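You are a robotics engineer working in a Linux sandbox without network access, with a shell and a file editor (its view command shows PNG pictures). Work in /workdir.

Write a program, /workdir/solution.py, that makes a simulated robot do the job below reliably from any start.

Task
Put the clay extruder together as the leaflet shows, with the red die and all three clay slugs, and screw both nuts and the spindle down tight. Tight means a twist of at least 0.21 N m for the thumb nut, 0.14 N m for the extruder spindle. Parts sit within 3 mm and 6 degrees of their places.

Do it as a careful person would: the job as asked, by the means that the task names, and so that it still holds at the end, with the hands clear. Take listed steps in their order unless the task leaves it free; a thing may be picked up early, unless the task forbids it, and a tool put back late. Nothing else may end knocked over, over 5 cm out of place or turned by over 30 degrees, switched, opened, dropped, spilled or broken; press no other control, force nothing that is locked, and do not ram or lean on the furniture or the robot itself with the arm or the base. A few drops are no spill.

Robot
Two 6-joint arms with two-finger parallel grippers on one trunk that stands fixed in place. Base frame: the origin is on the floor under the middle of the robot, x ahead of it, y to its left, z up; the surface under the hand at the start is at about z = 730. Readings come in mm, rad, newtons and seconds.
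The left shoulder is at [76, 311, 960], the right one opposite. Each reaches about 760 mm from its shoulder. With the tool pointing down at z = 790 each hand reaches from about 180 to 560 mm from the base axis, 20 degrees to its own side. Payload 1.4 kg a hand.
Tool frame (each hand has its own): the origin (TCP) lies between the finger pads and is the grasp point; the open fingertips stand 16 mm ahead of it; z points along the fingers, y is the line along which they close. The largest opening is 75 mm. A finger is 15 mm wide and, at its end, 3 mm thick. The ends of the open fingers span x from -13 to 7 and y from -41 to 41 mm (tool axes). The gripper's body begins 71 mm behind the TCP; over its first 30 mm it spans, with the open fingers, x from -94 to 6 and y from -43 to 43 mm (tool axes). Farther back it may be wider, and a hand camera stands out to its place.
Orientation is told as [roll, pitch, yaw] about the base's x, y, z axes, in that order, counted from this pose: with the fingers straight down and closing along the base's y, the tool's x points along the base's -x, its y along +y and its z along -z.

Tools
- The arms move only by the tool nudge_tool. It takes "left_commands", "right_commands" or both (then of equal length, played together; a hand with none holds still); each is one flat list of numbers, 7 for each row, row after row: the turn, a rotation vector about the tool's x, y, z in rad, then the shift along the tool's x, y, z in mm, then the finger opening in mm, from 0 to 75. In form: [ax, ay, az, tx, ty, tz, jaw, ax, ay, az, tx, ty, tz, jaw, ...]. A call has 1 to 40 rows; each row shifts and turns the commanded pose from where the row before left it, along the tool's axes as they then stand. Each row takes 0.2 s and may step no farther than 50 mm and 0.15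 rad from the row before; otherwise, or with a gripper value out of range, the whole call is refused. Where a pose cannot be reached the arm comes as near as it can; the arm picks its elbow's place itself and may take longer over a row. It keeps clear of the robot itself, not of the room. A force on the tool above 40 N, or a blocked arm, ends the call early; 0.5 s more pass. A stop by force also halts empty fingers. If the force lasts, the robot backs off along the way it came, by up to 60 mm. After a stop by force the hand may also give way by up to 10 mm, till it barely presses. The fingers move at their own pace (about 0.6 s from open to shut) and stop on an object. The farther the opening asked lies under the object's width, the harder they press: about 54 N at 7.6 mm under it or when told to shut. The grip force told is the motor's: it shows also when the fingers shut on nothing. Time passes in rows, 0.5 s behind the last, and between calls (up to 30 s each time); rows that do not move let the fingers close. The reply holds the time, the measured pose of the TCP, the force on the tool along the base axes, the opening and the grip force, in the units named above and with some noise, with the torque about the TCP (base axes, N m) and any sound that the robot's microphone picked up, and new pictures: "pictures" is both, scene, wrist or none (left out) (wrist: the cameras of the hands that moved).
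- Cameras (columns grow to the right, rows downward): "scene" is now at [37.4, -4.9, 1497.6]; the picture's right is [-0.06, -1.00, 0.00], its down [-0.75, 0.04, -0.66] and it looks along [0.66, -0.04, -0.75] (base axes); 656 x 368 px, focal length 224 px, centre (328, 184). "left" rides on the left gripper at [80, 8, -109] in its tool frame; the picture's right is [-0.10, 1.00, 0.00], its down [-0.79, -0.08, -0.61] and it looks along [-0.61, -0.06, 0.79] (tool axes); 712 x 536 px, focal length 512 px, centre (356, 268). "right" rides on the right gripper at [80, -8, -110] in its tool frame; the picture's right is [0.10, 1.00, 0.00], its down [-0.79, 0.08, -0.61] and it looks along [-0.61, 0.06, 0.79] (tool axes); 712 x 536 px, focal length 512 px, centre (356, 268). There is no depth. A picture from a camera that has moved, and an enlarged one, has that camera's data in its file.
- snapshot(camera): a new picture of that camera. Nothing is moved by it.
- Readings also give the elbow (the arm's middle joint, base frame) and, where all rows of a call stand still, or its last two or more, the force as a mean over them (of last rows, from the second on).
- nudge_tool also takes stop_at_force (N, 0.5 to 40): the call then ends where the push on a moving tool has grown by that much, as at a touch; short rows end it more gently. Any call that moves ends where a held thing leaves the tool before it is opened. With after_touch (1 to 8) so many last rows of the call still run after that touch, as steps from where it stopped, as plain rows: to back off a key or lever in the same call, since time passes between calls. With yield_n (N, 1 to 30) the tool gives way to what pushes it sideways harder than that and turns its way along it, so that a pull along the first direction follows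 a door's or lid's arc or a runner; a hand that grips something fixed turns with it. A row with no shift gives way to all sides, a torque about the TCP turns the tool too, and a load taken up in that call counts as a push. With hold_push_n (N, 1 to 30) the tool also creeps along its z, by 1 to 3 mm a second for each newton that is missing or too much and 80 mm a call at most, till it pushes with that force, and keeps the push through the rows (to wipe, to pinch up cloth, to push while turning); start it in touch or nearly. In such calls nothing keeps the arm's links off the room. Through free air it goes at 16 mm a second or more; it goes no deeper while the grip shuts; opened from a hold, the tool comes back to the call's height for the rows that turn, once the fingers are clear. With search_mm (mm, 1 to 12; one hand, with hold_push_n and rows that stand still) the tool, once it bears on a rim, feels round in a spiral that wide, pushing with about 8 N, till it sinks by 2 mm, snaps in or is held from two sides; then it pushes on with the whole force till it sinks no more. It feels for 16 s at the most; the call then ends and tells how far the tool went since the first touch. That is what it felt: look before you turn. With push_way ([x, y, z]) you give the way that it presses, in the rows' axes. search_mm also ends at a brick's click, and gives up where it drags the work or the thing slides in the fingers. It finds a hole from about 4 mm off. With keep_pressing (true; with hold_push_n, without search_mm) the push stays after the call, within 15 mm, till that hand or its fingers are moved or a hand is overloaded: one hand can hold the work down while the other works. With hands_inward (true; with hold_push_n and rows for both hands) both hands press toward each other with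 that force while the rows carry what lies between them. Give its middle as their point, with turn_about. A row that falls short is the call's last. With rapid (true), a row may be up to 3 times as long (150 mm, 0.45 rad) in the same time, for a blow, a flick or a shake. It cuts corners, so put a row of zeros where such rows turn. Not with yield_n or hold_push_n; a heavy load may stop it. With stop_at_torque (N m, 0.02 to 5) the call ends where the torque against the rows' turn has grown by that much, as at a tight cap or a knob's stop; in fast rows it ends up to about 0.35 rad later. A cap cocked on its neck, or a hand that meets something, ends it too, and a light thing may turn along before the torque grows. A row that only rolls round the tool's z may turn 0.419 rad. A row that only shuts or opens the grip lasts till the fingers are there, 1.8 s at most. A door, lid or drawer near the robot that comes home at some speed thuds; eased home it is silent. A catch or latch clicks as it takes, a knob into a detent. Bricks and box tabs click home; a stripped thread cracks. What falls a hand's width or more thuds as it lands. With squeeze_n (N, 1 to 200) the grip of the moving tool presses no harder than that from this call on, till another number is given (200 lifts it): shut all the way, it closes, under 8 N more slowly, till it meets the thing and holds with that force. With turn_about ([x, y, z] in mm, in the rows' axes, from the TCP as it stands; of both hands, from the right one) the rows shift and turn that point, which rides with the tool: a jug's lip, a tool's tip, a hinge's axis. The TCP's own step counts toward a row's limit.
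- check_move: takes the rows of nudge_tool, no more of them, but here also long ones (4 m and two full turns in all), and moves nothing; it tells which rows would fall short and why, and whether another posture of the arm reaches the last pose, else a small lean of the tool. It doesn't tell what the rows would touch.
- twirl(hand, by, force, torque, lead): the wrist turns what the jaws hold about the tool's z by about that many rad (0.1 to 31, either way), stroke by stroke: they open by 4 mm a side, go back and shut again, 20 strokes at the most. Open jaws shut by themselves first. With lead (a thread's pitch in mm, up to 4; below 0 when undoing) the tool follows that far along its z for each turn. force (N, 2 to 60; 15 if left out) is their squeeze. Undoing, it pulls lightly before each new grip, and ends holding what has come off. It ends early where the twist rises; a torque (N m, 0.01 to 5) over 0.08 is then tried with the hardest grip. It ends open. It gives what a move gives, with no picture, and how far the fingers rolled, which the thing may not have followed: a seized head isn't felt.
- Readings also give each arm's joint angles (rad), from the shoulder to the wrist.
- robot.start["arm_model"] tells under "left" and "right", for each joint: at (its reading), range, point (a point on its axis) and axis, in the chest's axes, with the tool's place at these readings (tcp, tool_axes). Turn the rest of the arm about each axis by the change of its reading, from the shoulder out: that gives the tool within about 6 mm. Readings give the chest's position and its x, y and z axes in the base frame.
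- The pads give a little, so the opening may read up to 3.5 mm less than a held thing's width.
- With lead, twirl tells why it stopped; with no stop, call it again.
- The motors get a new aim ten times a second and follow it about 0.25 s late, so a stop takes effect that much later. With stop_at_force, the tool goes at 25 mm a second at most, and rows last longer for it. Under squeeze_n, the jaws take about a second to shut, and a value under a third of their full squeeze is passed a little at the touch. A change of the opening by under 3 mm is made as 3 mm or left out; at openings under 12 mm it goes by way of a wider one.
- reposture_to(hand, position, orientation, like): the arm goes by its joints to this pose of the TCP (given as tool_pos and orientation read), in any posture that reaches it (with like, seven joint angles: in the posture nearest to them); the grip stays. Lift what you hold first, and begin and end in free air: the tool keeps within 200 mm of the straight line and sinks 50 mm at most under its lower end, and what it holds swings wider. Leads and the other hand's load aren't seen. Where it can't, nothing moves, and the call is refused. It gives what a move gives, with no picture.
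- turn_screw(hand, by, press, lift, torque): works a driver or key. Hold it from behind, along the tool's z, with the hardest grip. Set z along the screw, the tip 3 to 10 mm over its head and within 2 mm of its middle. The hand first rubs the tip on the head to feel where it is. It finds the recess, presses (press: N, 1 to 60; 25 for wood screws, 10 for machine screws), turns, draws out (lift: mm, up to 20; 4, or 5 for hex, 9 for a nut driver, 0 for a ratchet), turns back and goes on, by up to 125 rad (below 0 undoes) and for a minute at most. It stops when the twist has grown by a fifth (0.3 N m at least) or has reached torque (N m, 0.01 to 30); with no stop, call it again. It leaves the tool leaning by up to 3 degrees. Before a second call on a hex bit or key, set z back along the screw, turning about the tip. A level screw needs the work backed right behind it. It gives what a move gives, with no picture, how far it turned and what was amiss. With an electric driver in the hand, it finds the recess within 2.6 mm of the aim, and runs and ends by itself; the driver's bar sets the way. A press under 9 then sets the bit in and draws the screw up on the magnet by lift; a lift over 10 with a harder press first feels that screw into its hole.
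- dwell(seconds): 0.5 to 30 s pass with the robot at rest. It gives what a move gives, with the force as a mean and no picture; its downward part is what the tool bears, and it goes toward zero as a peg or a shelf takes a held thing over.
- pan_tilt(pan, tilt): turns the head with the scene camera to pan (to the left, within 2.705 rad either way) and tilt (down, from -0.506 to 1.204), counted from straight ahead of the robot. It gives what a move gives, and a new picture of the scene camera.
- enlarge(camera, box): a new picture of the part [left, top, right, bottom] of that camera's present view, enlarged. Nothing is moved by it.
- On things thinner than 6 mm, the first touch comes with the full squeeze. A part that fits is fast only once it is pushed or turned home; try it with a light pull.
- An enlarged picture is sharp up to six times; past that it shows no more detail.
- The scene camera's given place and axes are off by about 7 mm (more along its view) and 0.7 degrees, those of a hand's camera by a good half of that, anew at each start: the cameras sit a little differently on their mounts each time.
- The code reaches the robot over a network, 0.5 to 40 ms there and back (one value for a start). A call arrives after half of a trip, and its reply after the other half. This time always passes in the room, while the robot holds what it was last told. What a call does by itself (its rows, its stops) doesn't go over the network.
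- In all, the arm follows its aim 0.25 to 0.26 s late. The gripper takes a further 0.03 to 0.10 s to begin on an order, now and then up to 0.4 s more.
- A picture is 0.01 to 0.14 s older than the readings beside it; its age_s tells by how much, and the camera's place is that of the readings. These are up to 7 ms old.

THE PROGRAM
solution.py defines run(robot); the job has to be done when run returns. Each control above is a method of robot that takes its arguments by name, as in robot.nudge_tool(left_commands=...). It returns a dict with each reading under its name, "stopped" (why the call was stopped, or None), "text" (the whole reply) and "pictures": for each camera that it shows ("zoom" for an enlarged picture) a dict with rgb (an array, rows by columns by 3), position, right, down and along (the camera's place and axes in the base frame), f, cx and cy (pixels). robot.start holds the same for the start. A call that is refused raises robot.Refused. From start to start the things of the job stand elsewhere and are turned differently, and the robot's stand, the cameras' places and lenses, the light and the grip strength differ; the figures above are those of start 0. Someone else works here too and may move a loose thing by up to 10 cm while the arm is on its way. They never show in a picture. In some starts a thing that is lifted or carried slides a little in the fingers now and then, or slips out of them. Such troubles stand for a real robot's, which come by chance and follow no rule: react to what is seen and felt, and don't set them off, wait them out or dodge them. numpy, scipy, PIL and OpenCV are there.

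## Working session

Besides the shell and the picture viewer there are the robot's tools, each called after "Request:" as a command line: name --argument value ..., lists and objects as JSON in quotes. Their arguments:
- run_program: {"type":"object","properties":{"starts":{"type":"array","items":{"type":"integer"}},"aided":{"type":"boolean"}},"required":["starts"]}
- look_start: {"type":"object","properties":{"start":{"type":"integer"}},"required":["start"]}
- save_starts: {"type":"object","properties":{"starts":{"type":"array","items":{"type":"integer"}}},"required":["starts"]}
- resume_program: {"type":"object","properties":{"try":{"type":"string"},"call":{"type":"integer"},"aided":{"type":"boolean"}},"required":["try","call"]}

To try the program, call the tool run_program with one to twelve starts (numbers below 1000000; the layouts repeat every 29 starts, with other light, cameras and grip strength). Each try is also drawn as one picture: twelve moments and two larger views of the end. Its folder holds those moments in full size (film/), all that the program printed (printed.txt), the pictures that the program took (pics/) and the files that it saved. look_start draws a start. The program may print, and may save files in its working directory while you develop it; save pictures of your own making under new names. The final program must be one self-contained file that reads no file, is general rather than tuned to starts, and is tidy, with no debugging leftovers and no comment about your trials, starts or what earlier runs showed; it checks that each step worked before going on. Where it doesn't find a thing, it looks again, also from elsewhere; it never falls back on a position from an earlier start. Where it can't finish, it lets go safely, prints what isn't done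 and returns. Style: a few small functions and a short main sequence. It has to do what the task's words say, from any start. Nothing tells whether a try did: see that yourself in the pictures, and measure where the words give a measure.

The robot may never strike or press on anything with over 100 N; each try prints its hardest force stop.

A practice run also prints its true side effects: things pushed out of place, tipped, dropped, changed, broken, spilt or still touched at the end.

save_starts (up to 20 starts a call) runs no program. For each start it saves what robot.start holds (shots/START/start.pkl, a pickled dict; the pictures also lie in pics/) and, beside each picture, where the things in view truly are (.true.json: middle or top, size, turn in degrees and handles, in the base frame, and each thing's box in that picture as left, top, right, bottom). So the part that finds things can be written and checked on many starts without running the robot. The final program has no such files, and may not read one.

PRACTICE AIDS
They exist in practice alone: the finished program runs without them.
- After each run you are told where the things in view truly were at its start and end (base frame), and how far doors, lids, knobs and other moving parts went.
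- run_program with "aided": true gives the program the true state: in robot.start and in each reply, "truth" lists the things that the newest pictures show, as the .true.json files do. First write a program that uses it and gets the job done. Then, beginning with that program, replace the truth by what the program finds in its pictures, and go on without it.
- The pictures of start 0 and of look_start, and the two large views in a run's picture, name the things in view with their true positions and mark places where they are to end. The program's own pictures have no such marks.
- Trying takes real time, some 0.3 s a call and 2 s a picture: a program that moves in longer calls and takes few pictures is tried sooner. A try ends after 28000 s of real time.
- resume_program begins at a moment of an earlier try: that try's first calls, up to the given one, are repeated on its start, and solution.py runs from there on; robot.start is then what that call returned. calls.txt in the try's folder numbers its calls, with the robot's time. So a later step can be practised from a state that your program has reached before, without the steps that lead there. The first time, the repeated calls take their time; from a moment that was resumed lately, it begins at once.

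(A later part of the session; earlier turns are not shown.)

View /workdir/runs/015_start22/film.png

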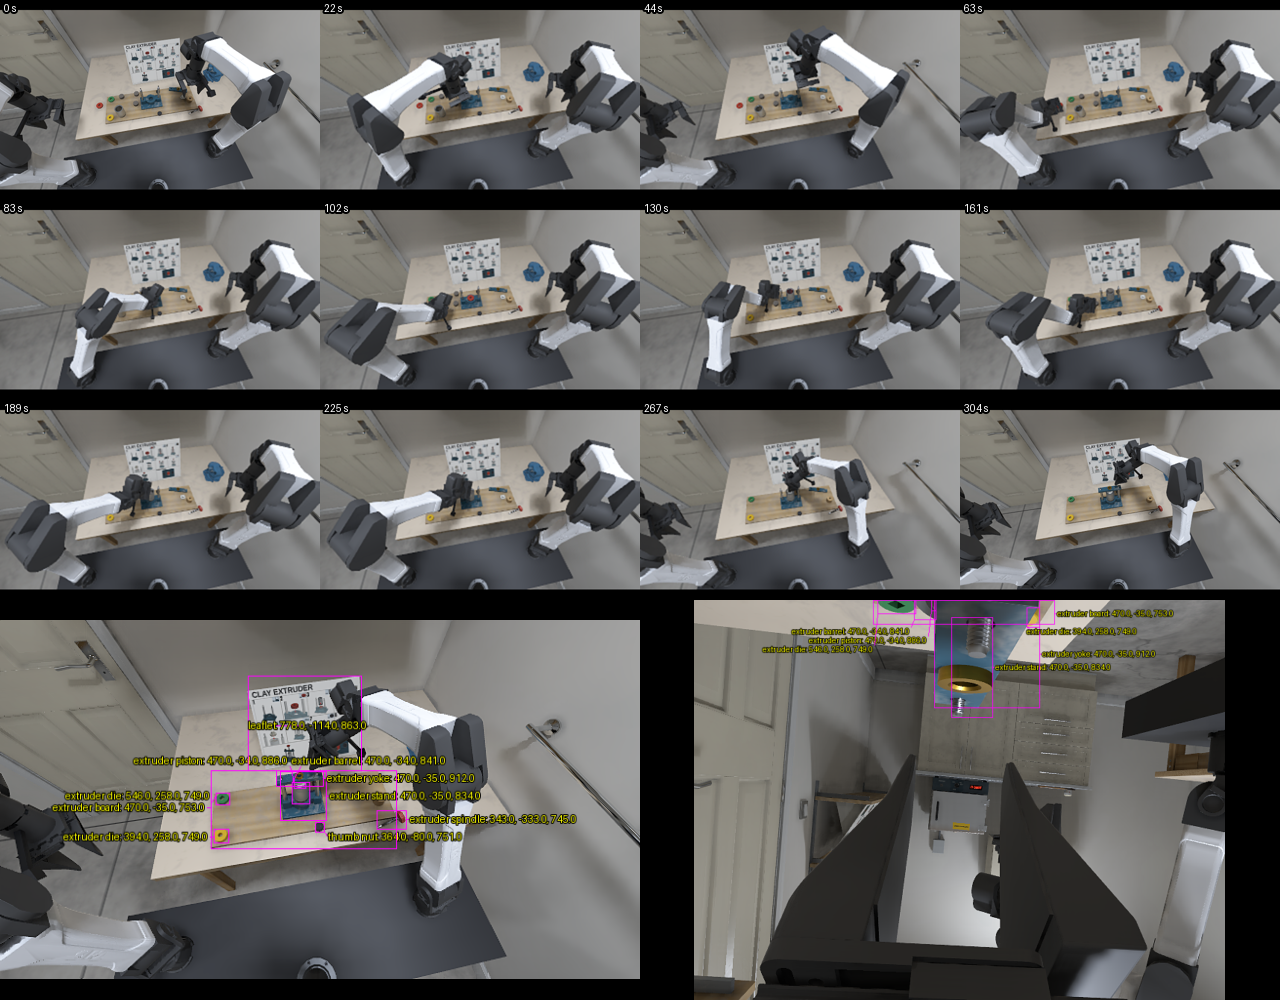

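```bash
cd /workdir && ls . src dev tools runs && wc -l src/*.py dev/*.py && cat src/geom.py
```

```text
.:
dev
old
pics
runs
shots
solution.py
src
start0
tools

dev:
common.py
exp1.py
exp2.py
exp3.py
exp4.py
exp5.py
feas.py
offline.py

runs:
003_start0
004_start0
005_start0
006_start0
007_start0
007_start10
007_start14
007_start22
007_start28
007_start7
008_start14
009_start14
010_start14
011_start14
012_start14
013_start14
014_start22
015_start22

src:
arm.py
calib.py
geom.py
job.py
kin.py
plan.py
vision.py

tools:
P.pkl
allscenes.py
build.py
cal_0.pkl
cal_14.pkl
calib_data.py
dims.py
dims2.py
dv.py
errmodel.py
errmodel2.py
fingers.py
ls_truth.py
mont.py
  204 src/arm.py
  112 src/calib.py
  267 src/geom.py
  112 src/job.py
   51 src/kin.py
   57 src/plan.py
  179 src/vision.py
   80 dev/common.py
    8 dev/exp1.py
   15 dev/exp2.py
   22 dev/exp3.py
   21 dev/exp4.py
   24 dev/exp5.py
   22 dev/feas.py
    8 dev/offline.py
 1182 total
import collections
import functools
import itertools

import cv2
import numpy as np
from scipy.spatial import ConvexHull
from scipy.spatial.transform import Rotation

X, Y, Z = np.eye(3)
DEG = np.pi / 180


class Trouble(Exception):
    """A step did not work."""


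# ---------------------------------------------------------------- poses (4 x 4 matrices; mm, rad)

def norm(v):
    return np.linalg.norm(v, axis=-1)


def unit(v):
    return v / np.maximum(norm(v), 1e-9)[..., None]


def rot(vector):
    return Rotation.from_rotvec(np.reshape(vector, (-1, 3))).as_matrix().reshape(np.shape(vector) + (3,))


def rotvec(matrix):
    return Rotation.from_matrix(np.reshape(matrix, (-1, 3, 3))).as_rotvec().reshape(np.shape(matrix)[:-1])


def pose(place=(0, 0, 0), axes=np.eye(3)):
    """One pose, or a stack of them from stacks of places and axes."""
    T = np.zeros(np.broadcast_shapes(np.shape(place)[:-1], np.shape(axes)[:-2]) + (4, 4))
    T[..., :3, :3], T[..., :3, 3], T[..., 3, 3] = axes, place, 1
    return T


def inv(T):
    return np.linalg.inv(T)


def apply(T, points):
    if T.ndim == 2:
        return np.asarray(points) @ T[:3, :3].T + T[:3, 3]
    return points @ T[..., :3, :3].swapaxes(-1, -2) + T[..., None, :3, 3]


def shifted(T, by):
    return pose(by) @ T


def motion(step, pivot=np.zeros(3)):
    """The motion that turns by step[3:] about the pivot and shifts by step[:3]."""
    R = rot(step[..., 3:])
    return pose(pivot + step[..., :3] - R @ pivot, R)


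def gap(A, B):
    """The shift and the turn that take pose A to pose B."""
    return np.concatenate([B[..., :3, 3] - A[..., :3, 3], rotvec(B[..., :3, :3] @ A[..., :3, :3].swapaxes(-1, -2))], -1)


def between(A, B, share):
    return motion(np.multiply.outer(share, gap(A, B)), A[:3, 3]) @ A


def swing(a, b):
    """The shortest turn that takes direction a to direction b."""
    return rot(unit(np.cross(a, b)) * np.arccos(np.clip(unit(a) @ unit(b), -1, 1)))


def turn(axis, angle, place=(0, 0, 0)):
    return pose(place, rot(np.multiply.outer(angle, axis)))


def tilt(T):
    return np.arccos(np.clip(T[2, 2], -1, 1))


def heading(v):
    return np.arctan2(v[..., 1], v[..., 0])


# ---------------------------------------------------------------- shapes

class Solid:
    """An upright box (size is a pair) or cylinder (size is its diameter), with bevels and bores."""

    def __init__(self, size, low, high, x=0.0, bevel=(0, 0), bore=0.0, mouth=0.0, bores_at=(0.0,)):
        self.half, self.low, self.high, self.x = np.array(size) / 2, low, high, x
        self.bevel, self.bore, self.mouth, self.bores_at = bevel, bore / 2, mouth, bores_at if bore else ()

    def distance(self, p):
        x, y = p[..., 0] - self.x, p[..., 1]
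        side = np.maximum(abs(x) - self.half[0], abs(y) - self.half[1]) if self.half.ndim else np.hypot(x, y) - self.half
        below, above = self.low - p[..., 2], p[..., 2] - self.high
        d = np.maximum(np.maximum(side, below), above)
        d = np.maximum(d, (side + np.maximum(below + self.bevel[0], above + self.bevel[1])) * 0.7071)
        for at in self.bores_at:
            inside = self.bore - np.hypot(x - at, y)
            d = np.maximum(d, np.maximum(inside, (inside + self.mouth + above) * 0.7071))
        return d

    def ring(self, half, at, inset, z):
        if np.ndim(half):
            corners = np.array([[1, 1], [-1, 1], [-1, -1], [1, -1]])
        else:
            a = np.linspace(0, 2 * np.pi, 48 if half > 9 else 24, endpoint=False)
            corners = np.c_[np.cos(a), np.sin(a)]
        return np.insert((half - inset) * corners + [self.x + at, 0], 2, z, axis=1)

    def edges(self):
        """For each edge: its two ends and the normals of the two faces that meet there."""
        under, over = self.bevel
        walls = [(self.half, 0, 1, [(under, self.low), (0, self.low + under), (0, self.high - over), (over, self.high)])]
        walls += [(self.bore, at, -1, [(-self.mouth, self.high), (0, self.high - self.mouth), (0, self.low)]) for at in self.bores_at]
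        rows = []
        for half, at, way, profile in walls:
            rings = np.array([self.ring(half, at, inset, z) for inset, z in dict.fromkeys(profile)])
            after = np.roll(rings, -1, axis=1)
            faces = unit(np.cross(after[:-1] - rings[:-1], rings[1:] - rings[:-1]))
            lid = np.broadcast_to(way * Z, rings[:1].shape)
            rows.append(np.stack([rings, after, np.r_[-lid, faces], np.r_[faces, lid]], 2))
            if way > 0:
                rows.append(np.stack([rings[:-1], rings[1:], np.roll(faces, 1, axis=1), faces], 2))
        return np.concatenate([r.reshape(-1, 4, 3) for r in rows])


class Hull:
    """The convex solid round some corner points."""

    def __init__(self, corners):
        self.hull = ConvexHull(corners)
        self.planes = np.unique(self.hull.equations.round(5), axis=0)

    def distance(self, p):
        return (p @ self.planes[:, :3].T + self.planes[:, 3]).max(-1)

    def edges(self):
        h = self.hull
        return np.array([[*h.points[np.delete(h.simplices[i], k)], h.equations[i, :3], h.equations[j, :3]]
                         for i, around in enumerate(h.neighbors) for k, j in enumerate(around)
                         if i < j and h.equations[i, :3] @ h.equations[j, :3] < 0.9999])


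class Shape:
    """Solids joined into one body, with sample points along its edges."""

    def __init__(self, *solids, spacing=3.0, shaded=0.0):
        """Edges lower than shaded drown in the shadow of a body that stands on something."""
        self.solids, self.shaded = solids, shaded
        edges = np.concatenate([s.edges() for s in solids])
        length = norm(edges[:, 1] - edges[:, 0])
        count = np.maximum(np.round(length / spacing).astype(int), 1)
        along = np.concatenate([(np.arange(n) + 0.5) / n for n in count])[:, None]
        a, b, face1, face2 = np.repeat(edges, count, axis=0).transpose(1, 0, 2)
        points = a + along * (b - a)
        bare = np.minimum(self.distance(points + 0.4 * face1 - 0.1 * face2),
                          self.distance(points + 0.4 * face2 - 0.1 * face1)) > 0
        self.points, self.tangents, self.face1, self.face2, self.lengths = (
            v[bare] for v in (points, unit(b - a), face1, face2, np.repeat(length / count, count)))
        self.sharp = (self.face1 * self.face2).sum(1) < 0.3
        self.middle = (points.min(0) + points.max(0)) / 2
        self.radius = norm(points - self.middle).max()
        self.spacing = spacing

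    def balls(self):
        """Centres and radii of balls that fill the body out to its edges."""
        step = 2 * self.spacing
        rim = self.points[np.unique(np.round(self.points / step), axis=0, return_index=True)[1]]
        grid = np.stack(np.meshgrid(*map(np.arange, self.points.min(0), self.points.max(0), [step / 2] * 3)), -1).reshape(-1, 3)
        depth = -self.distance(grid)
        inner, free = [], depth > 0
        while free.any():
            inner.append(np.argmax(depth * free))
            free &= norm(grid - grid[inner[-1]]) > max(0.8 * depth[inner[-1]], step)
        return np.r_[rim, grid[inner]], np.r_[np.zeros(len(rim)), depth[inner]]

    def distance(self, p):
        return np.min([s.distance(p) for s in self.solids], axis=0)

    def hides(self, points, eye, depth=0.15):
        """Which points lie behind this body as seen from the eye (all in its own axes)."""
        ray = unit(eye - points)
        nearest = ((self.middle - points) * ray).sum(1)
        miss = norm(points + nearest[:, None] * ray - self.middle)
        t, end = np.maximum(nearest - self.radius, 0), np.minimum(nearest + self.radius, norm(eye - points) - 20)
        hidden = np.zeros(len(points), bool)
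        live = np.flatnonzero((miss < self.radius) & (t < end))
        while len(live):
            d = self.distance(points[live] + t[live, None] * ray[live])
            hidden[live] = d < -depth
            t[live] += np.maximum(d, 1.0)
            live = live[~hidden[live] & (t[live] < end[live])]
        return hidden


class Thing:
    """A shape at a pose."""

    def __init__(self, kind, T, shape=None, resting=True):
        self.kind, self.pose, self.shape, self.resting = kind, T, shape or SHAPES[kind], resting

    def at(self, T):
        return Thing(self.kind, T, self.shape, self.resting)

    @property
    def middle(self):
        return apply(self.pose, self.shape.middle)

    def distance(self, points):
        return self.shape.distance(apply(inv(self.pose), points))

    def hides(self, points, eye, depth=0.15):
        back = inv(self.pose)
        return self.shape.hides(apply(back, points), apply(back, eye), depth)


# ---------------------------------------------------------------- the parts and the robot's hand

TABLE_Z = 730.0
BOARD_THICKNESS = 12.0
POST_X = 56.0
SHOULDER_Z, POST_Z = 159.0, 183.0


def stand_half(side):
    x = side * POST_X
    return [Solid((27.4, 30.2), 11.8, 54.5, x), Solid((16, 25.6), 44.7, 54.5, side * 38),
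            Solid(14.8, 54.5, SHOULDER_Z, x), Solid(7.6, SHOULDER_Z, POST_Z, x, bevel=(0, 1))]


SHAPES = {
    "board": Shape(Solid((660, 220), 0, BOARD_THICKNESS), spacing=8, shaded=1),
    "table": Shape(Solid((900, 1600), -30, 0), spacing=200),
    "leaflet": Shape(Solid((260, 460), 0, 270), spacing=100),
    "holder": Shape(Solid(44, 0, 34, bore=13.5, mouth=1.5), shaded=1),
    "stand": Shape(Solid((155, 102.5), 0, 11.8), Solid(70, 44, 52, bore=33.8), Solid(70, 52, 56, bore=47.2, mouth=1),
                   *stand_half(-1), *stand_half(1), shaded=3),
    "die": Shape(Solid(46, 0, 14, bevel=(1.2, 1.2)), shaded=2),
    "barrel": Shape(Solid(55, 0, 10, bore=47), Solid(55, 10, 84, bore=39.8, mouth=2), shaded=2),
    "slug": Shape(Solid(38, 0, 22, bevel=(1, 1)), shaded=2),
    "piston": Shape(Solid(39, 0, 9, bevel=(1, 1)), Solid(22, 9, 23, bevel=(0, 1)), shaded=0),
    "yoke": Shape(Solid((144, 30), 0, 13.5, bore=9.4, bores_at=(-POST_X, POST_X)),
                  Solid(25.6, 13.5, 19.6, bore=11.9, mouth=1), shaded=1),
    "nut": Shape(Solid(19.8, 0, 4.5), Solid(29, 4.5, 19, bevel=(1.1, 2)), shaded=4),
    "spindle": Shape(Solid(9.3, 0, 15, bevel=(1, 0)), Solid(11.6, 15, 83), Solid(44, 83, 101, bevel=(2, 2))),
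}

FINGER_SECTIONS = [(15.5, -6.5, 3), (-12.6, -28.5, 7.4), (-36, -52, 17), (-45, -68, 21), (-51, -88, 24), (-60, -88, 24)]  # z, far x, thickness


def finger(side):
    return Shape(*(Hull([(x, side * y, z) for z, far, thick in pair for x in (far, 7.2) for y in (0, thick)])
                   for pair in zip(FINGER_SECTIONS, FINGER_SECTIONS[1:])), spacing=5)


FINGERS = {side: finger(side) for side in (-1, 1)}
PALM = Shape(Solid((101, 86), -88, -62, -43.5), Solid((24, 30), -108, -88, -82), Solid(60, -170, -88, -44), spacing=6)
CAMERA = Shape(Hull(apply(turn(Y, -38 * DEG, (86, 0, -117)), list(itertools.product((-10, 10), (-19, 19), (-10, 10))))),
               Solid((90, 26), -122, -112, 30), spacing=4)
```

```bash
cd /workdir && cat src/kin.py src/vision.py
```

```text
from geom import *


# ---------------------------------------------------------------- the arm's kinematics

DOWN = np.diag([-1.0, 1.0, -1.0])
JOINT_LOW = np.array([-2.583, -1.536, 0.30, -1.536, 0.035, -2.059])
JOINT_HIGH = np.array([3.019, 2.059, 3.054, 1.536, 3.107, 2.059])
WRIST_TO_TOOL = pose((-44, 0, -166.3), DOWN)
UPPER_ARM = Shape(Solid((76, 76), -70, 305), spacing=10)
FOREARM = Shape(Hull([(x, y, z + rise) for x, rise in ((-40, 0), (60, 55), (280, 60)) for y in (-40, 40) for z in (-38, 38)]), spacing=10)
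WRIST = Shape(Solid((70, 70), -110, 30), Solid((60, 64), -106, -42, 55), spacing=8)
TRUNK = Thing("robot", np.eye(4), Shape(Solid((330, 840), 600, 1000), spacing=100))


def shoulder(side):
    return np.array([60.0, 300.0 * side, 960.0])


def links(side, q):
    """The poses of upper arm, forearm, wrist and tool at these joint angles."""
    q = np.moveaxis(q, -1, 0)
    upper = turn(Z, q[0], shoulder(side)) @ turn(Y, q[1], (20, 0, 0))
    fore = upper @ turn(Y, q[2] - np.pi / 2, (0, 0, 264))
    wrist = fore @ turn(Y, q[3] - np.pi / 2, (245, 0, 60))
    return upper, fore, wrist, wrist @ turn(X, np.pi / 2 - q[4], (0, 0, -74)) @ turn(Z, -q[5]) @ WRIST_TO_TOOL


def joints_for(side, tool):
    """The joint angles for a tool pose; out of reach, the elbow's angle falls below its limit."""
    hand = tool @ inv(WRIST_TO_TOOL)
    x, y, z = np.moveaxis(hand[..., :3, 3] - shoulder(side), -1, 0)
    swivel = np.arctan2(y, x)
    M = turn(Z, -swivel) @ hand
    pitch = np.arctan2(M[..., 0, 2], M[..., 2, 2])
    out, up = np.hypot(x, y) - 20 + 74 * np.sin(pitch), z + 74 * np.cos(pitch)
    span, upper, fore = np.hypot(out, up), 264, np.hypot(245, 60)
    lift = np.arctan2(out, up) - np.arccos(np.clip((upper ** 2 + span ** 2 - fore ** 2) / (2 * upper * span), -1, 1))
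    elbow = np.arctan2(60, 245) + np.arccos(np.clip((span ** 2 - upper ** 2 - fore ** 2) / (2 * upper * fore), -1, 1))
    return np.stack([swivel, lift, elbow, pitch + np.pi - lift - elbow, np.arccos(np.clip(-M[..., 1, 2], -1, 1)),
                     -np.arctan2(M[..., 1, 0], M[..., 1, 1])], -1)


def joint_room(q):
    """How far the joints are from their limits (rad); the elbow needs more, as the arm goes weak when stretched."""
    return np.minimum((q - JOINT_LOW) * [1, 1, 0.4, 1, 1, 1], JOINT_HIGH - q).min(-1)


def hand_parts(tool, opening):
    """The shapes of a hand, with their poses."""
    return [(FINGERS[side], tool @ pose((0, side * opening / 2, 0))) for side in (-1, 1)] + [(PALM, tool), (CAMERA, tool)]
from geom import *


# ---------------------------------------------------------------- fitting shapes to pictures

Fit = collections.namedtuple("Fit", "move score firmness")


class View:
    """A picture, with the head or arm that took it, how that stood, and the robot's parts that may stand in it."""

    def __init__(self, picture, owner, stance, blockers):
        self.rgb, self.f = picture["rgb"], picture["f"]
        self.centre = np.array([picture["cx"], picture["cy"]]) - 0.5
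        self.owner, self.stance, self.blockers = owner, stance, blockers
        self.pose = owner.camera_at(stance, owner.errors)
        log = np.log(self.rgb.astype(np.float32) + 14)
        light = log.mean(2)
        self.colours = np.dstack([light, 1.6 * (log[..., 0] - log[..., 2]), 3 * (log[..., 1] - light)])
        self.colours = cv2.GaussianBlur(self.colours, (0, 0), 0.8)
        self.edge_maps = {}

    @property
    def eye(self):
        return self.pose[:3, 3]

    def project(self, points):
        q = apply(inv(self.pose), points)
        return self.f * q[..., :2] / np.maximum(q[..., 2:], 1) + self.centre

    def frames(self, points, border=3):
        pixels = self.project(points)
        return ((pixels >= border) & (pixels < np.array(self.rgb.shape[1::-1]) - border)).all(-1)

    def edge_map(self, blur):
        """Each pixel's edge strength (0 to 1), as a vector at twice the angle of the edge's normal."""
        if blur not in self.edge_maps:
            image = cv2.GaussianBlur(self.colours, (0, 0), 0.5 * blur)
            gx, gy = (cv2.Sobel(image, cv2.CV_32F, *d) * (0.09 * blur) for d in ((1, 0), (0, 1)))
            xx, xy, yy = ((a * b) @ np.ones(3, np.float32) for a, b in ((gx, gx), (gx, gy), (gy, gy)))
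            field = np.dstack([xx - yy, 2 * xy]) / (xx + yy + 0.001)[..., None]
            self.edge_maps[blur] = cv2.GaussianBlur(field, (0, 0), 0.6 * blur)
        return self.edge_maps[blur]


def told_pose(picture):
    return pose(picture["position"], rot(rotvec(np.c_[picture["right"], picture["down"], picture["along"]])))


def lookup(image, pixels, border=cv2.BORDER_CONSTANT):
    return cv2.remap(image, pixels.astype(np.float32), None, cv2.INTER_LINEAR, borderMode=border)


def unhidden(points, eye, things, depth=0.15):
    seen = np.ones(len(points), bool)
    for thing in things:
        seen[seen] = ~thing.hides(points[seen], eye, depth)
    return seen


def outline(thing, eye):
    """The edges of a thing that face the eye: points, directions and weights."""
    shape, T = thing.shape, thing.pose
    sight = apply(inv(T), eye) - shape.points
    front1, front2 = (sight * shape.face1).sum(1) > 0, (sight * shape.face2).sum(1) > 0
    weights = shape.lengths * np.where(front1 != front2, 1.0, 0.4 * (front1 & shape.sharp))
    if thing.resting:
        weights = weights * np.where(shape.points[:, 2] < shape.shaded, 0.1, 1.0)
    i = np.flatnonzero(weights)
    return apply(T, shape.points[i]), shape.tangents[i] @ T[:3, :3].T, weights[i]


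def visible_edges(view, things, others):
    points, tangents, weights = (np.concatenate(v) for v in zip(*(outline(t, view.eye) for t in things)))
    seen = view.frames(points)
    seen[seen] = unhidden(points[seen], view.eye, things)
    seen[seen] = unhidden(points[seen], view.eye, others)
    seen[seen] = unhidden(points[seen], view.eye, view.blockers, depth=-0.1)
    return points[seen], tangents[seen], weights[seen]


def edge_normals(view, points, tangents):
    along = unit(view.project(points + 0.5 * tangents) - view.project(points))
    return np.stack([-along[..., 1], along[..., 0]], -1)


def edge_support(view, points, normals, blur):
    """For stacks of edge points: how strong an edge of the right direction the picture has at each."""
    doubled = np.stack([normals[..., 0] ** 2 - normals[..., 1] ** 2, 2 * normals[..., 0] * normals[..., 1]], -1)
    return (lookup(view.edge_map(blur), view.project(points)) * doubled).sum(-1)


def nearest_edges(view, points, normals, reach):
    """How far along its normal each point's best edge lies (pixels), and how clear that edge is (0 to 1)."""
    steps = np.arange(-reach - 1, reach + 1.01, 0.5)
    across = view.project(points)[:, None] + steps[:, None] * normals[:, None]
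    along = normals[:, None, ::-1] * [1.5, -1.5]
    profile = sum(lookup(view.colours, across + k * along, cv2.BORDER_REPLICATE) for k in (-1, 0, 1)) / 3
    slope = norm(profile[:, 2:] - profile[:, :-2])
    before, here, after = slope[:, :-2], slope[:, 1:-1], slope[:, 2:]
    merit = ((here >= before) & (here >= after)) * np.sqrt(here) * np.exp(-(steps[2:-2] / reach) ** 2)
    best = np.arange(len(points)), merit.argmax(1)
    fine = 0.25 * (before - after)[best] / np.minimum((before - 2 * here + after)[best], -1e-6)
    return steps[2:-2][best[1]] + np.clip(fine, -0.25, 0.25), np.minimum(here[best] / 0.05, 1) * (merit[best] > 0)


def rough_guesses(edges, spread, pivot, count=3):
    """A random search for the motions (in units of the spread) that best lay the edges on the pictures."""
    rng, samples, sways = np.random.default_rng(0), [], []
    for view, (points, tangents, weights) in edges:
        i = rng.choice(len(points), 160, p=weights / weights.sum())
        normals = edge_normals(view, points[i], tangents[i])
        samples.append((view, points[i], normals, np.sqrt(weights.sum())))
        sways.append(edge_slopes(view, points[i], normals, pivot) @ spread)
    sways = np.concatenate(sways)
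    stiffness = sways.T @ sways / len(sways)
    guesses = rng.normal(size=(4000, 6)) * 1.2
    for blur in [b for b in (10, 6, 6, 4, 4, 2.5, 2.5) if b < 3 + np.sqrt(np.trace(stiffness))]:
        moves = motion(guesses @ spread.T, pivot)
        merit = sum(share * edge_support(view, apply(moves, points), normals, blur).mean(1)
                    for view, points, normals, share in samples) / sum(s[3] for s in samples)
        ranked = guesses[np.argsort(0.004 * (guesses ** 2).sum(1) - merit)[:400]]
        best = []
        while len(ranked) and len(best) < 25:
            best.append(ranked[0])
            ranked = ranked[(((ranked - ranked[0]) @ stiffness) * (ranked - ranked[0])).sum(1) > (0.4 * blur) ** 2]
        scatter = np.linalg.cholesky(np.linalg.inv(stiffness / (0.3 * blur) ** 2 + 4 * np.eye(6)))
        guesses = np.r_[best, np.repeat(best, 40, axis=0) + rng.normal(size=(40 * len(best), 6)) @ scatter.T]
    return best[:count]


def edge_slopes(view, points, normals, pivot):
    """Pixels that each edge point moves along its normal, for each mm and rad of a motion."""
    q = apply(inv(view.pose), points)
    slope = np.c_[normals, -(normals * q[:, :2]).sum(1) / q[:, 2]] * view.f / q[:, 2:] @ view.pose[:3, :3].T
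    return np.c_[slope, np.cross(points - pivot, slope)]


def polish(edges, spread, pivot, guess, reaches):
    """Robust least squares on the edges near a guess: the better guess, the share of edges that fit, their firmness."""
    for reach in reaches:
        move, rows = motion(spread @ guess, pivot), []
        for view, (points, tangents, weights) in edges:
            points = apply(move, points)
            normals = edge_normals(view, points, tangents @ move[:3, :3].T)
            noise = np.hypot(0.45, 0.2 * view.f / norm(points - view.eye))
            offsets, clear = nearest_edges(view, points, normals, np.ceil(reach * noise.mean()))
            rows.append((edge_slopes(view, points, normals, pivot) / noise[:, None], offsets / noise, clear, weights))
        plain, offsets, clear, weights = (np.concatenate(v) for v in zip(*rows))
        slopes, step = plain @ spread, np.zeros(6)
        for _ in range(4):
            trust = weights / 10 * clear / (1 + ((offsets - slopes @ step) / (0.4 * reach)) ** 2) ** 2
            step = np.linalg.solve(slopes.T @ (slopes * trust[:, None]) + np.eye(6), slopes.T @ (trust * offsets) - guess)
        guess = guess + step
    score = np.average(clear * np.exp(-0.25 * (offsets - slopes @ step) ** 2), weights=weights)
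    return guess, score, plain.T @ (plain * trust[:, None])


def fit(views, things, spread, others=(), pivot=None, edges_of=visible_edges):
    """Finds the motion that lays the things' edges on the pictures. The spread's six columns are likely motions."""
    pivot = things[0].middle if pivot is None else pivot

    def edges_at(guess):
        move = motion(spread @ guess, pivot)
        found = [(v, edges_of(v, [t.at(move @ t.pose) for t in things], others)) for v in views]
        return [(v, (apply(inv(move), p), d @ move[:3, :3], w)) for v, (p, d, w) in found if w.sum() > 15]

    edges = edges_at(np.zeros(6))
    if not edges:
        return Fit(np.eye(4), 0.0, np.zeros((6, 6)))
    tries = [polish(edges, spread, pivot, guess, (6, 4)) for guess in [np.zeros(6)] + rough_guesses(edges, spread, pivot)]
    guess = max(tries, key=lambda t: t[1] - 0.004 * t[0] @ t[0])[0]
    guess, score, firmness = polish(edges_at(guess) or edges, spread, pivot, guess, (5, 4, 3, 3))
    return Fit(motion(spread @ guess, pivot), score, firmness)


def spread_of(shift, turn, axes=np.eye(3)):
    """A spread from mm along and degrees about the given axes."""
    return np.kron(np.eye(2), axes) * np.r_[np.broadcast_to(shift, 3), np.broadcast_to(turn, 3) * DEG]
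```

```bash
cd /workdir && cat src/arm.py src/calib.py
```

```text
from kin import *
from vision import *


# ---------------------------------------------------------------- the robot and what it knows of the room

OPEN = 75.0
TRAVEL = np.array([450.0, 450, 350, 220, 220, 130])  # about how far the hand moves for a rad of each joint


class World:
    """The robot's newest readings and the things around it."""

    def __init__(self, robot):
        self.robot, self.readings, self.things = robot, robot.start, []
        self.rng = np.random.default_rng(0)
        self.head, self.arms = Head(self), [Arm(self, "left", 1), Arm(self, "right", -1)]

    def call(self, control, **arguments):
        reply = getattr(self.robot, control)(**arguments)
        if "left_tool_pos" in reply:
            self.readings = reply
        return reply

    def one(self, kind):
        return next(t for t in self.things if t.kind == kind)

    def robot_parts(self):
        return [part for arm in self.arms for part in arm.parts()]


def clearance(parts, things, count, enough=60.0):
    """The least gap between the parts (shapes, each with a stack of count poses) and the things."""
    gaps = np.full(count, enough)
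    for shape, poses in parts:
        middles = apply(poses, shape.middle[None])[:, 0]
        for thing in things:
            near = np.flatnonzero(thing.distance(middles) - shape.radius < np.where(gaps < -5, -np.inf, gaps))
            if len(near):
                centres, radii = shape.balls
                distance = thing.shape.distance(apply(inv(thing.pose) @ poses[near], centres))
                gaps[near] = np.minimum(gaps[near], (distance - radii).min(1))
    return gaps


class Head:
    """The scene camera."""
    ERRORS = np.r_[7, 7, 9, np.full(3, 0.7 * DEG)]

    def __init__(self, world):
        self.world, self.errors = world, np.zeros(6)

    def camera_at(self, told, errors):
        return told @ motion(errors * self.ERRORS)

    def view(self, box=None):
        """A picture of the whole scene, or of a box of it."""
        if box is None:
            picture = self.world.call("snapshot", camera="scene")["pictures"]["scene"]
        else:
            picture = self.world.call("enlarge", camera="scene", box=[int(v) for v in box])["pictures"]["zoom"]
        return View(picture, self, told_pose(picture), self.world.robot_parts())


class Arm:
    """One arm. Its poses are true ones: the errors of its base, joints and hand are allowed for."""
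    ERRORS = np.r_[4, 4, 4, np.array([0.7, 1, 0.7, 1, 1, 1, 2, 2, 3]) * DEG, 2, 2, 2, np.full(3, DEG)]

    def __init__(self, world, name, side):
        self.world, self.name, self.side, self.errors, self.load = world, name, side, np.zeros(18), None
        self.mount = inv(self.told) @ told_pose(world.readings["pictures"][name])
        self.jaw = min(self.opening, OPEN)

    def reading(self, what):
        return np.array(self.world.readings[f"{self.name}_{what}"], float)

    @property
    def opening(self):
        return float(self.reading("opening"))

    @property
    def told(self):
        return pose(self.reading("tool_pos"), Rotation.from_euler("xyz", self.reading("orientation")).as_matrix() @ DOWN)

    @property
    def q(self):
        return joints_for(self.side, self.told)

    @property
    def tool(self):
        return self.links_at(self.q)[3]

    def corrections(self, errors=None):
        e = (self.errors if errors is None else errors) * self.ERRORS
        return motion(e[..., :6], shoulder(self.side)), e[..., 6:12], motion(e[..., 12:])

    def links_at(self, q, errors=None):
        base, offsets, tip = self.corrections(errors)
        upper, fore, wrist, tool = links(self.side, q + offsets)
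        return base @ upper, base @ fore, base @ wrist, base @ tool @ tip

    def joints(self, tool):
        base, offsets, tip = self.corrections()
        return joints_for(self.side, inv(base) @ tool @ inv(tip)) - offsets

    def camera_at(self, q, errors=None):
        return self.links_at(q, errors)[3] @ self.mount

    def parts(self):
        *limbs, tool = self.links_at(self.q)
        return [Thing("robot", T, shape) for shape, T in [*zip((UPPER_ARM, FOREARM, WRIST), limbs), *hand_parts(tool, self.opening)]]

    def view(self):
        picture = self.world.call("snapshot", camera=self.name)["pictures"][self.name]
        return View(picture, self, self.q, self.world.robot_parts())

    def clearance(self, q, opening=None, load=None, ignore=(), enough=60.0):
        """For a stack of joint angles: the least gap to the things and to the rest of the robot."""
        upper, fore, wrist, tool = self.links_at(q)
        hand = hand_parts(tool, self.opening if opening is None else opening) + ([(load.shape, tool @ load.pose)] if load else [])
        things = [TRUNK] + [t for t in self.world.things if t not in ignore]
        things += [part for arm in self.world.arms if arm is not self for part in arm.parts()]
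        own = [(shape, inv(upper) @ T) for shape, T in hand]
        return np.minimum(clearance(hand + [(WRIST, wrist), (FOREARM, fore)], things, len(q), enough),
                          clearance(own, [Thing("robot", np.eye(4), UPPER_ARM)], len(q), enough))

    def drive(self, path, **options):
        """Plays one row for each of these joint angles. Tells whether all rows were played."""
        aims = links(self.side, np.asarray(path))[3]
        for first in range(0, len(aims), 40):
            steps = inv(np.r_[self.told[None], aims[first:first + 40]][:-1]) @ aims[first:first + 40]
            rows = np.insert(np.c_[rotvec(steps[:, :3, :3]), steps[:, :3, 3]], 6, self.jaw, axis=1)
            reply = self.world.call("nudge_tool", **{f"{self.name}_commands": rows.ravel().tolist()}, **options)
            if reply["stopped"] or "out of reach" in reply["text"]:
                return False
        return True

    def line(self, target, pace, start=None):
        """Joint angles along the straight way to the target, pace mm apart."""
        start = self.tool if start is None else start
        step = gap(start, target)
        count = int(max(norm(step[:3]), 200 * norm(step[3:])) / pace) + 1
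        return self.joints(between(start, target, np.arange(1, count + 1) / count))

    def glide(self, target, pace=12.0, **options):
        path = self.line(target, pace)
        if joint_room(path).min() < -0.02:
            raise Trouble("the hand can't get there")
        return self.drive(path, **options)

    def settle(self, target, within=0.6):
        """Takes up what the soft joints have left of a move."""
        for _ in range(4):
            miss = gap(self.tool, target)
            if max(norm(miss[:3]), 70 * norm(miss[3:])) < within:
                break
            self.glide(target)

    def set_jaw(self, opening, **options):
        self.jaw = float(np.clip(opening, 0, OPEN))
        self.world.call("nudge_tool", **{f"{self.name}_commands": [0.0] * 6 + [self.jaw]}, **options)

    def route(self, goal, margin):
        """Corners of a way to these joint angles that keeps the margin, as far as its ends allow."""
        ends = np.array([self.q, goal])
        end_gaps = self.clearance(ends, load=self.load) - 1

        def advance(a, b):
            """How far the straight way from a to b is free, and whether it is so all along."""
            q = np.linspace(a, b, int(norm((b - a) * TRAVEL) / 12) + 2)
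            wanted = np.minimum((end_gaps + 0.1 * norm((q[:, None] - ends) * TRAVEL)).min(1), margin - 1)
            blocked = np.flatnonzero(self.clearance(q[1:], load=self.load, enough=margin) < wanted[1:])
            return (q[max(blocked[0] - 2, 0)], False) if len(blocked) else (b, True)

        def grow(tree, toward):
            branch = min(tree, key=lambda branch: norm((branch[-1] - toward) * TRAVEL))
            reached, whole = advance(branch[-1], toward)
            tree.append(branch + [reached])
            return whole

        rng, count, trees = self.world.rng, 500, ([[ends[0]]], [[ends[1]]])
        bases = self.links_at(np.linspace(*ends, 5)[rng.choice([0, 0, 1, 2, 3, 4, 4], count)])[3]
        moves = rng.normal([-40, 0, 90], [60, 50, 60], (count, 3)) * rng.uniform(0.2, 1.5, (count, 1))
        vias = self.joints(pose(moves) @ bases @ pose(axes=rot(rng.normal(size=(count, 3)) * 0.2)))
        for turn_, via in enumerate([goal, *vias[joint_room(vias) > 0.05]]):
            grow(trees[turn_ % 2], via)
            if grow(trees[1 - turn_ % 2], trees[turn_ % 2][-1][-1]):
                corners, rest = [ends[0]], trees[0][-1][1:-1] + trees[1][-1][::-1]
                while rest:
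                    far = next((i for i in range(len(rest) - 1, 0, -1) if advance(corners[-1], rest[i])[1]), 0)
                    corners, rest = corners + [rest[far]], rest[far + 1:]
                return corners
        raise Trouble("there is no free way for the arm")

    def travel(self, goal, margin=20.0):
        """Goes round the things to these joint angles."""
        corners, path = self.route(goal, margin), []
        for a, b in zip(corners, corners[1:]):
            tools = links(self.side, np.linspace(a, b, 11))[3]
            steps = gap(tools[:-1], tools[1:])
            count = int(10 * max(norm(steps[:, :3]).max() / 30, norm(steps[:, 3:]).max() / 0.12)) + 1
            path += [*np.linspace(a, b, count + 1)[1:], b]
        if not self.drive(path):
            raise Trouble("the arm was stopped on its way")
from arm import *


# ---------------------------------------------------------------- learning the errors of arms and cameras

FINGER_OUTLINE = np.array([[7.34, 23.08, -50.59], [7.11, 7.39, -12.63], [6.65, 2.74, 15.46], [5.77, 0.16, 15.19],
                           [-6.65, -0.26, 12.93], [-40.87, 1.49, -27.26]])
PLAY = spread_of(0.7, 0.15)  # what no model of the errors tells


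def fit_mount(arm, views):
    """Finds where the camera sits on the hand, from the outline of the wide open fingers in its pictures."""
    corners = np.array([(FINGER_OUTLINE + [0, OPEN / 2, 0]) * [1, side, 1] for side in (-1, 1)])
    sides = np.diff(corners, axis=1)[:, :, None].repeat(10, axis=2)
    points = (corners[:, :-1, None] + sides * np.linspace(0.12, 0.88, 10)[:, None]).reshape(-1, 3)
    sides = sides.reshape(-1, 3)
    for view in views:
        view.pose = arm.mount
    found = fit(views, [Thing("robot", np.eye(4), PALM)], spread_of([3, 2, 5], 0.5, arm.mount[:3, :3]), pivot=arm.mount[:3, 3],
                edges_of=lambda view, hand, _: (apply(hand[0].pose, points), unit(sides), norm(sides) / 5))
    if found.score < 0.4:
        raise Trouble(f"the {arm.name} camera doesn't see its fingers")
    arm.mount = inv(found.move) @ arm.mount


class Calibration:
    """One least-squares problem for the errors of head and arms and for the poses of the stand and the board."""

    def __init__(self, world):
        self.world, self.sightings = world, []
        self.anchors = {thing: (thing.at(thing.pose), spread_of([8, 8, slack], [slack / 2, slack / 2, 2]))
                        for thing, slack in ((world.one("stand"), 1.0), (world.one("board"), 0.1))}
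        sizes = {owner: len(owner.errors) for owner in (world.head, *world.arms)} | dict.fromkeys(self.anchors, 6)
        self.slots = {key: slice(end - size, end) for (key, size), end in zip(sizes.items(), np.cumsum(list(sizes.values())))}
        self.x, self.doubt = np.zeros(sum(sizes.values())), np.eye(sum(sizes.values()))

    def anchor_pose(self, thing, x):
        first, spread = self.anchors[thing]
        return motion(x[..., self.slots[thing]] @ spread.T, first.middle) @ first.pose

    def seen_as(self, owner, stance, thing, x):
        """The middle of an anchor in a camera's axes, for (a stack of) values of the unknowns."""
        return inv(owner.camera_at(stance, x[..., self.slots[owner]])) @ self.anchor_pose(thing, x) @ pose(thing.shape.middle)

    def likely_motions(self, owner, stance, thing):
        """How far off an anchor may appear in a picture."""
        camera = owner.camera_at(stance, owner.errors)
        moves = gap(thing.pose @ pose(thing.shape.middle), camera @ self.seen_as(owner, stance, thing, self.x + self.doubt))
        return np.linalg.cholesky(moves.T @ moves + 2 * PLAY ** 2)

    def add(self, view):
        """Learns from a picture. Tells whether it showed the stand."""
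        for thing in self.anchors:
            view.pose = view.owner.camera_at(view.stance, view.owner.errors)
            others = [t for t in self.world.things if t is not thing]
            found = fit([view], [thing], self.likely_motions(view.owner, view.stance, thing), others)
            if found.score < 0.45:
                return thing.kind != "stand"
            firmness = found.firmness @ inv(np.eye(6) + PLAY ** 2 @ found.firmness) + 1e-6 * np.eye(6)
            measured = found.move @ thing.pose @ pose(thing.shape.middle)
            self.sightings.append((view.owner, view.stance, thing, view.pose, measured, np.linalg.cholesky(firmness)))
            self.solve()
        return True

    def misses(self, x):
        return np.stack([gap(measured, camera @ self.seen_as(owner, stance, thing, x)) @ weight
                         for owner, stance, thing, camera, measured, weight in self.sightings], -2)

    def solve(self):
        count = len(self.x)
        for round_ in range(4):
            misses = self.misses(self.x + 1e-4 * np.eye(count + 1, count, -1))
            misses *= (1 + (round_ > 0) * norm(misses[0]) ** 2 / 20)[:, None] ** -0.5
            slopes = (misses[1:] - misses[0]).reshape(count, -1) * 1e4
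            covariance = inv(slopes @ slopes.T + np.eye(count))
            self.x = self.x - covariance @ (slopes @ misses[0].ravel() + self.x)
        self.doubt = np.linalg.cholesky(covariance).T
        for key, slot in self.slots.items():
            if key in self.anchors:
                key.pose = self.anchor_pose(key, self.x)
            else:
                key.errors = self.x[slot]


def viewpoints(arm, target, near, far, margin, count=1500):
    """Joint angles, drawn at random, at which the hand is clear of things and its camera has the target in view."""
    rng = arm.world.rng
    toward = heading(target - shoulder(arm.side))
    axes = (turn(Z, toward + rng.normal(0, 0.8, count)) @ turn(Y, -rng.uniform(-0.1, 1.4, count))
            @ turn(X, rng.normal(0, 0.15, count)) @ pose(axes=DOWN))
    sight = unit(np.c_[rng.uniform(-0.15, 0.15, count), rng.uniform(-0.25, 0.05, count), np.ones(count)])
    in_tool = apply(arm.mount, sight * rng.uniform(near, far, (count, 1)))
    q = arm.joints(pose(target) @ axes @ pose(-in_tool))
    q = q[joint_room(q) > 0.12]
    return q[arm.clearance(q, OPEN, enough=margin) >= margin]


def calibrate(calibration, arm, pictures=7):
    """Takes pictures of the stand from the postures that the arm is least sure of."""
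    stand = arm.world.one("stand")
    choices, views, good = list(viewpoints(arm, stand.middle, 270, 430, 45, 400))[:80], [], 0
    while choices and len(views) < 2 * pictures and good < pictures:
        worth = [np.log(np.diag(calibration.likely_motions(arm, q, stand))).sum() - norm((q - arm.q) * TRAVEL) / 250 for q in choices]
        arm.travel(choices.pop(np.argmax(worth)), margin=40)
        views.append(arm.view())
        if len(views) == 2:
            fit_mount(arm, views)
            good += calibration.add(views[0])
        if len(views) >= 2:
            good += calibration.add(views[-1])
    if good < pictures - 2:
        raise Trouble(f"the {arm.name} camera doesn't find the stand")
```

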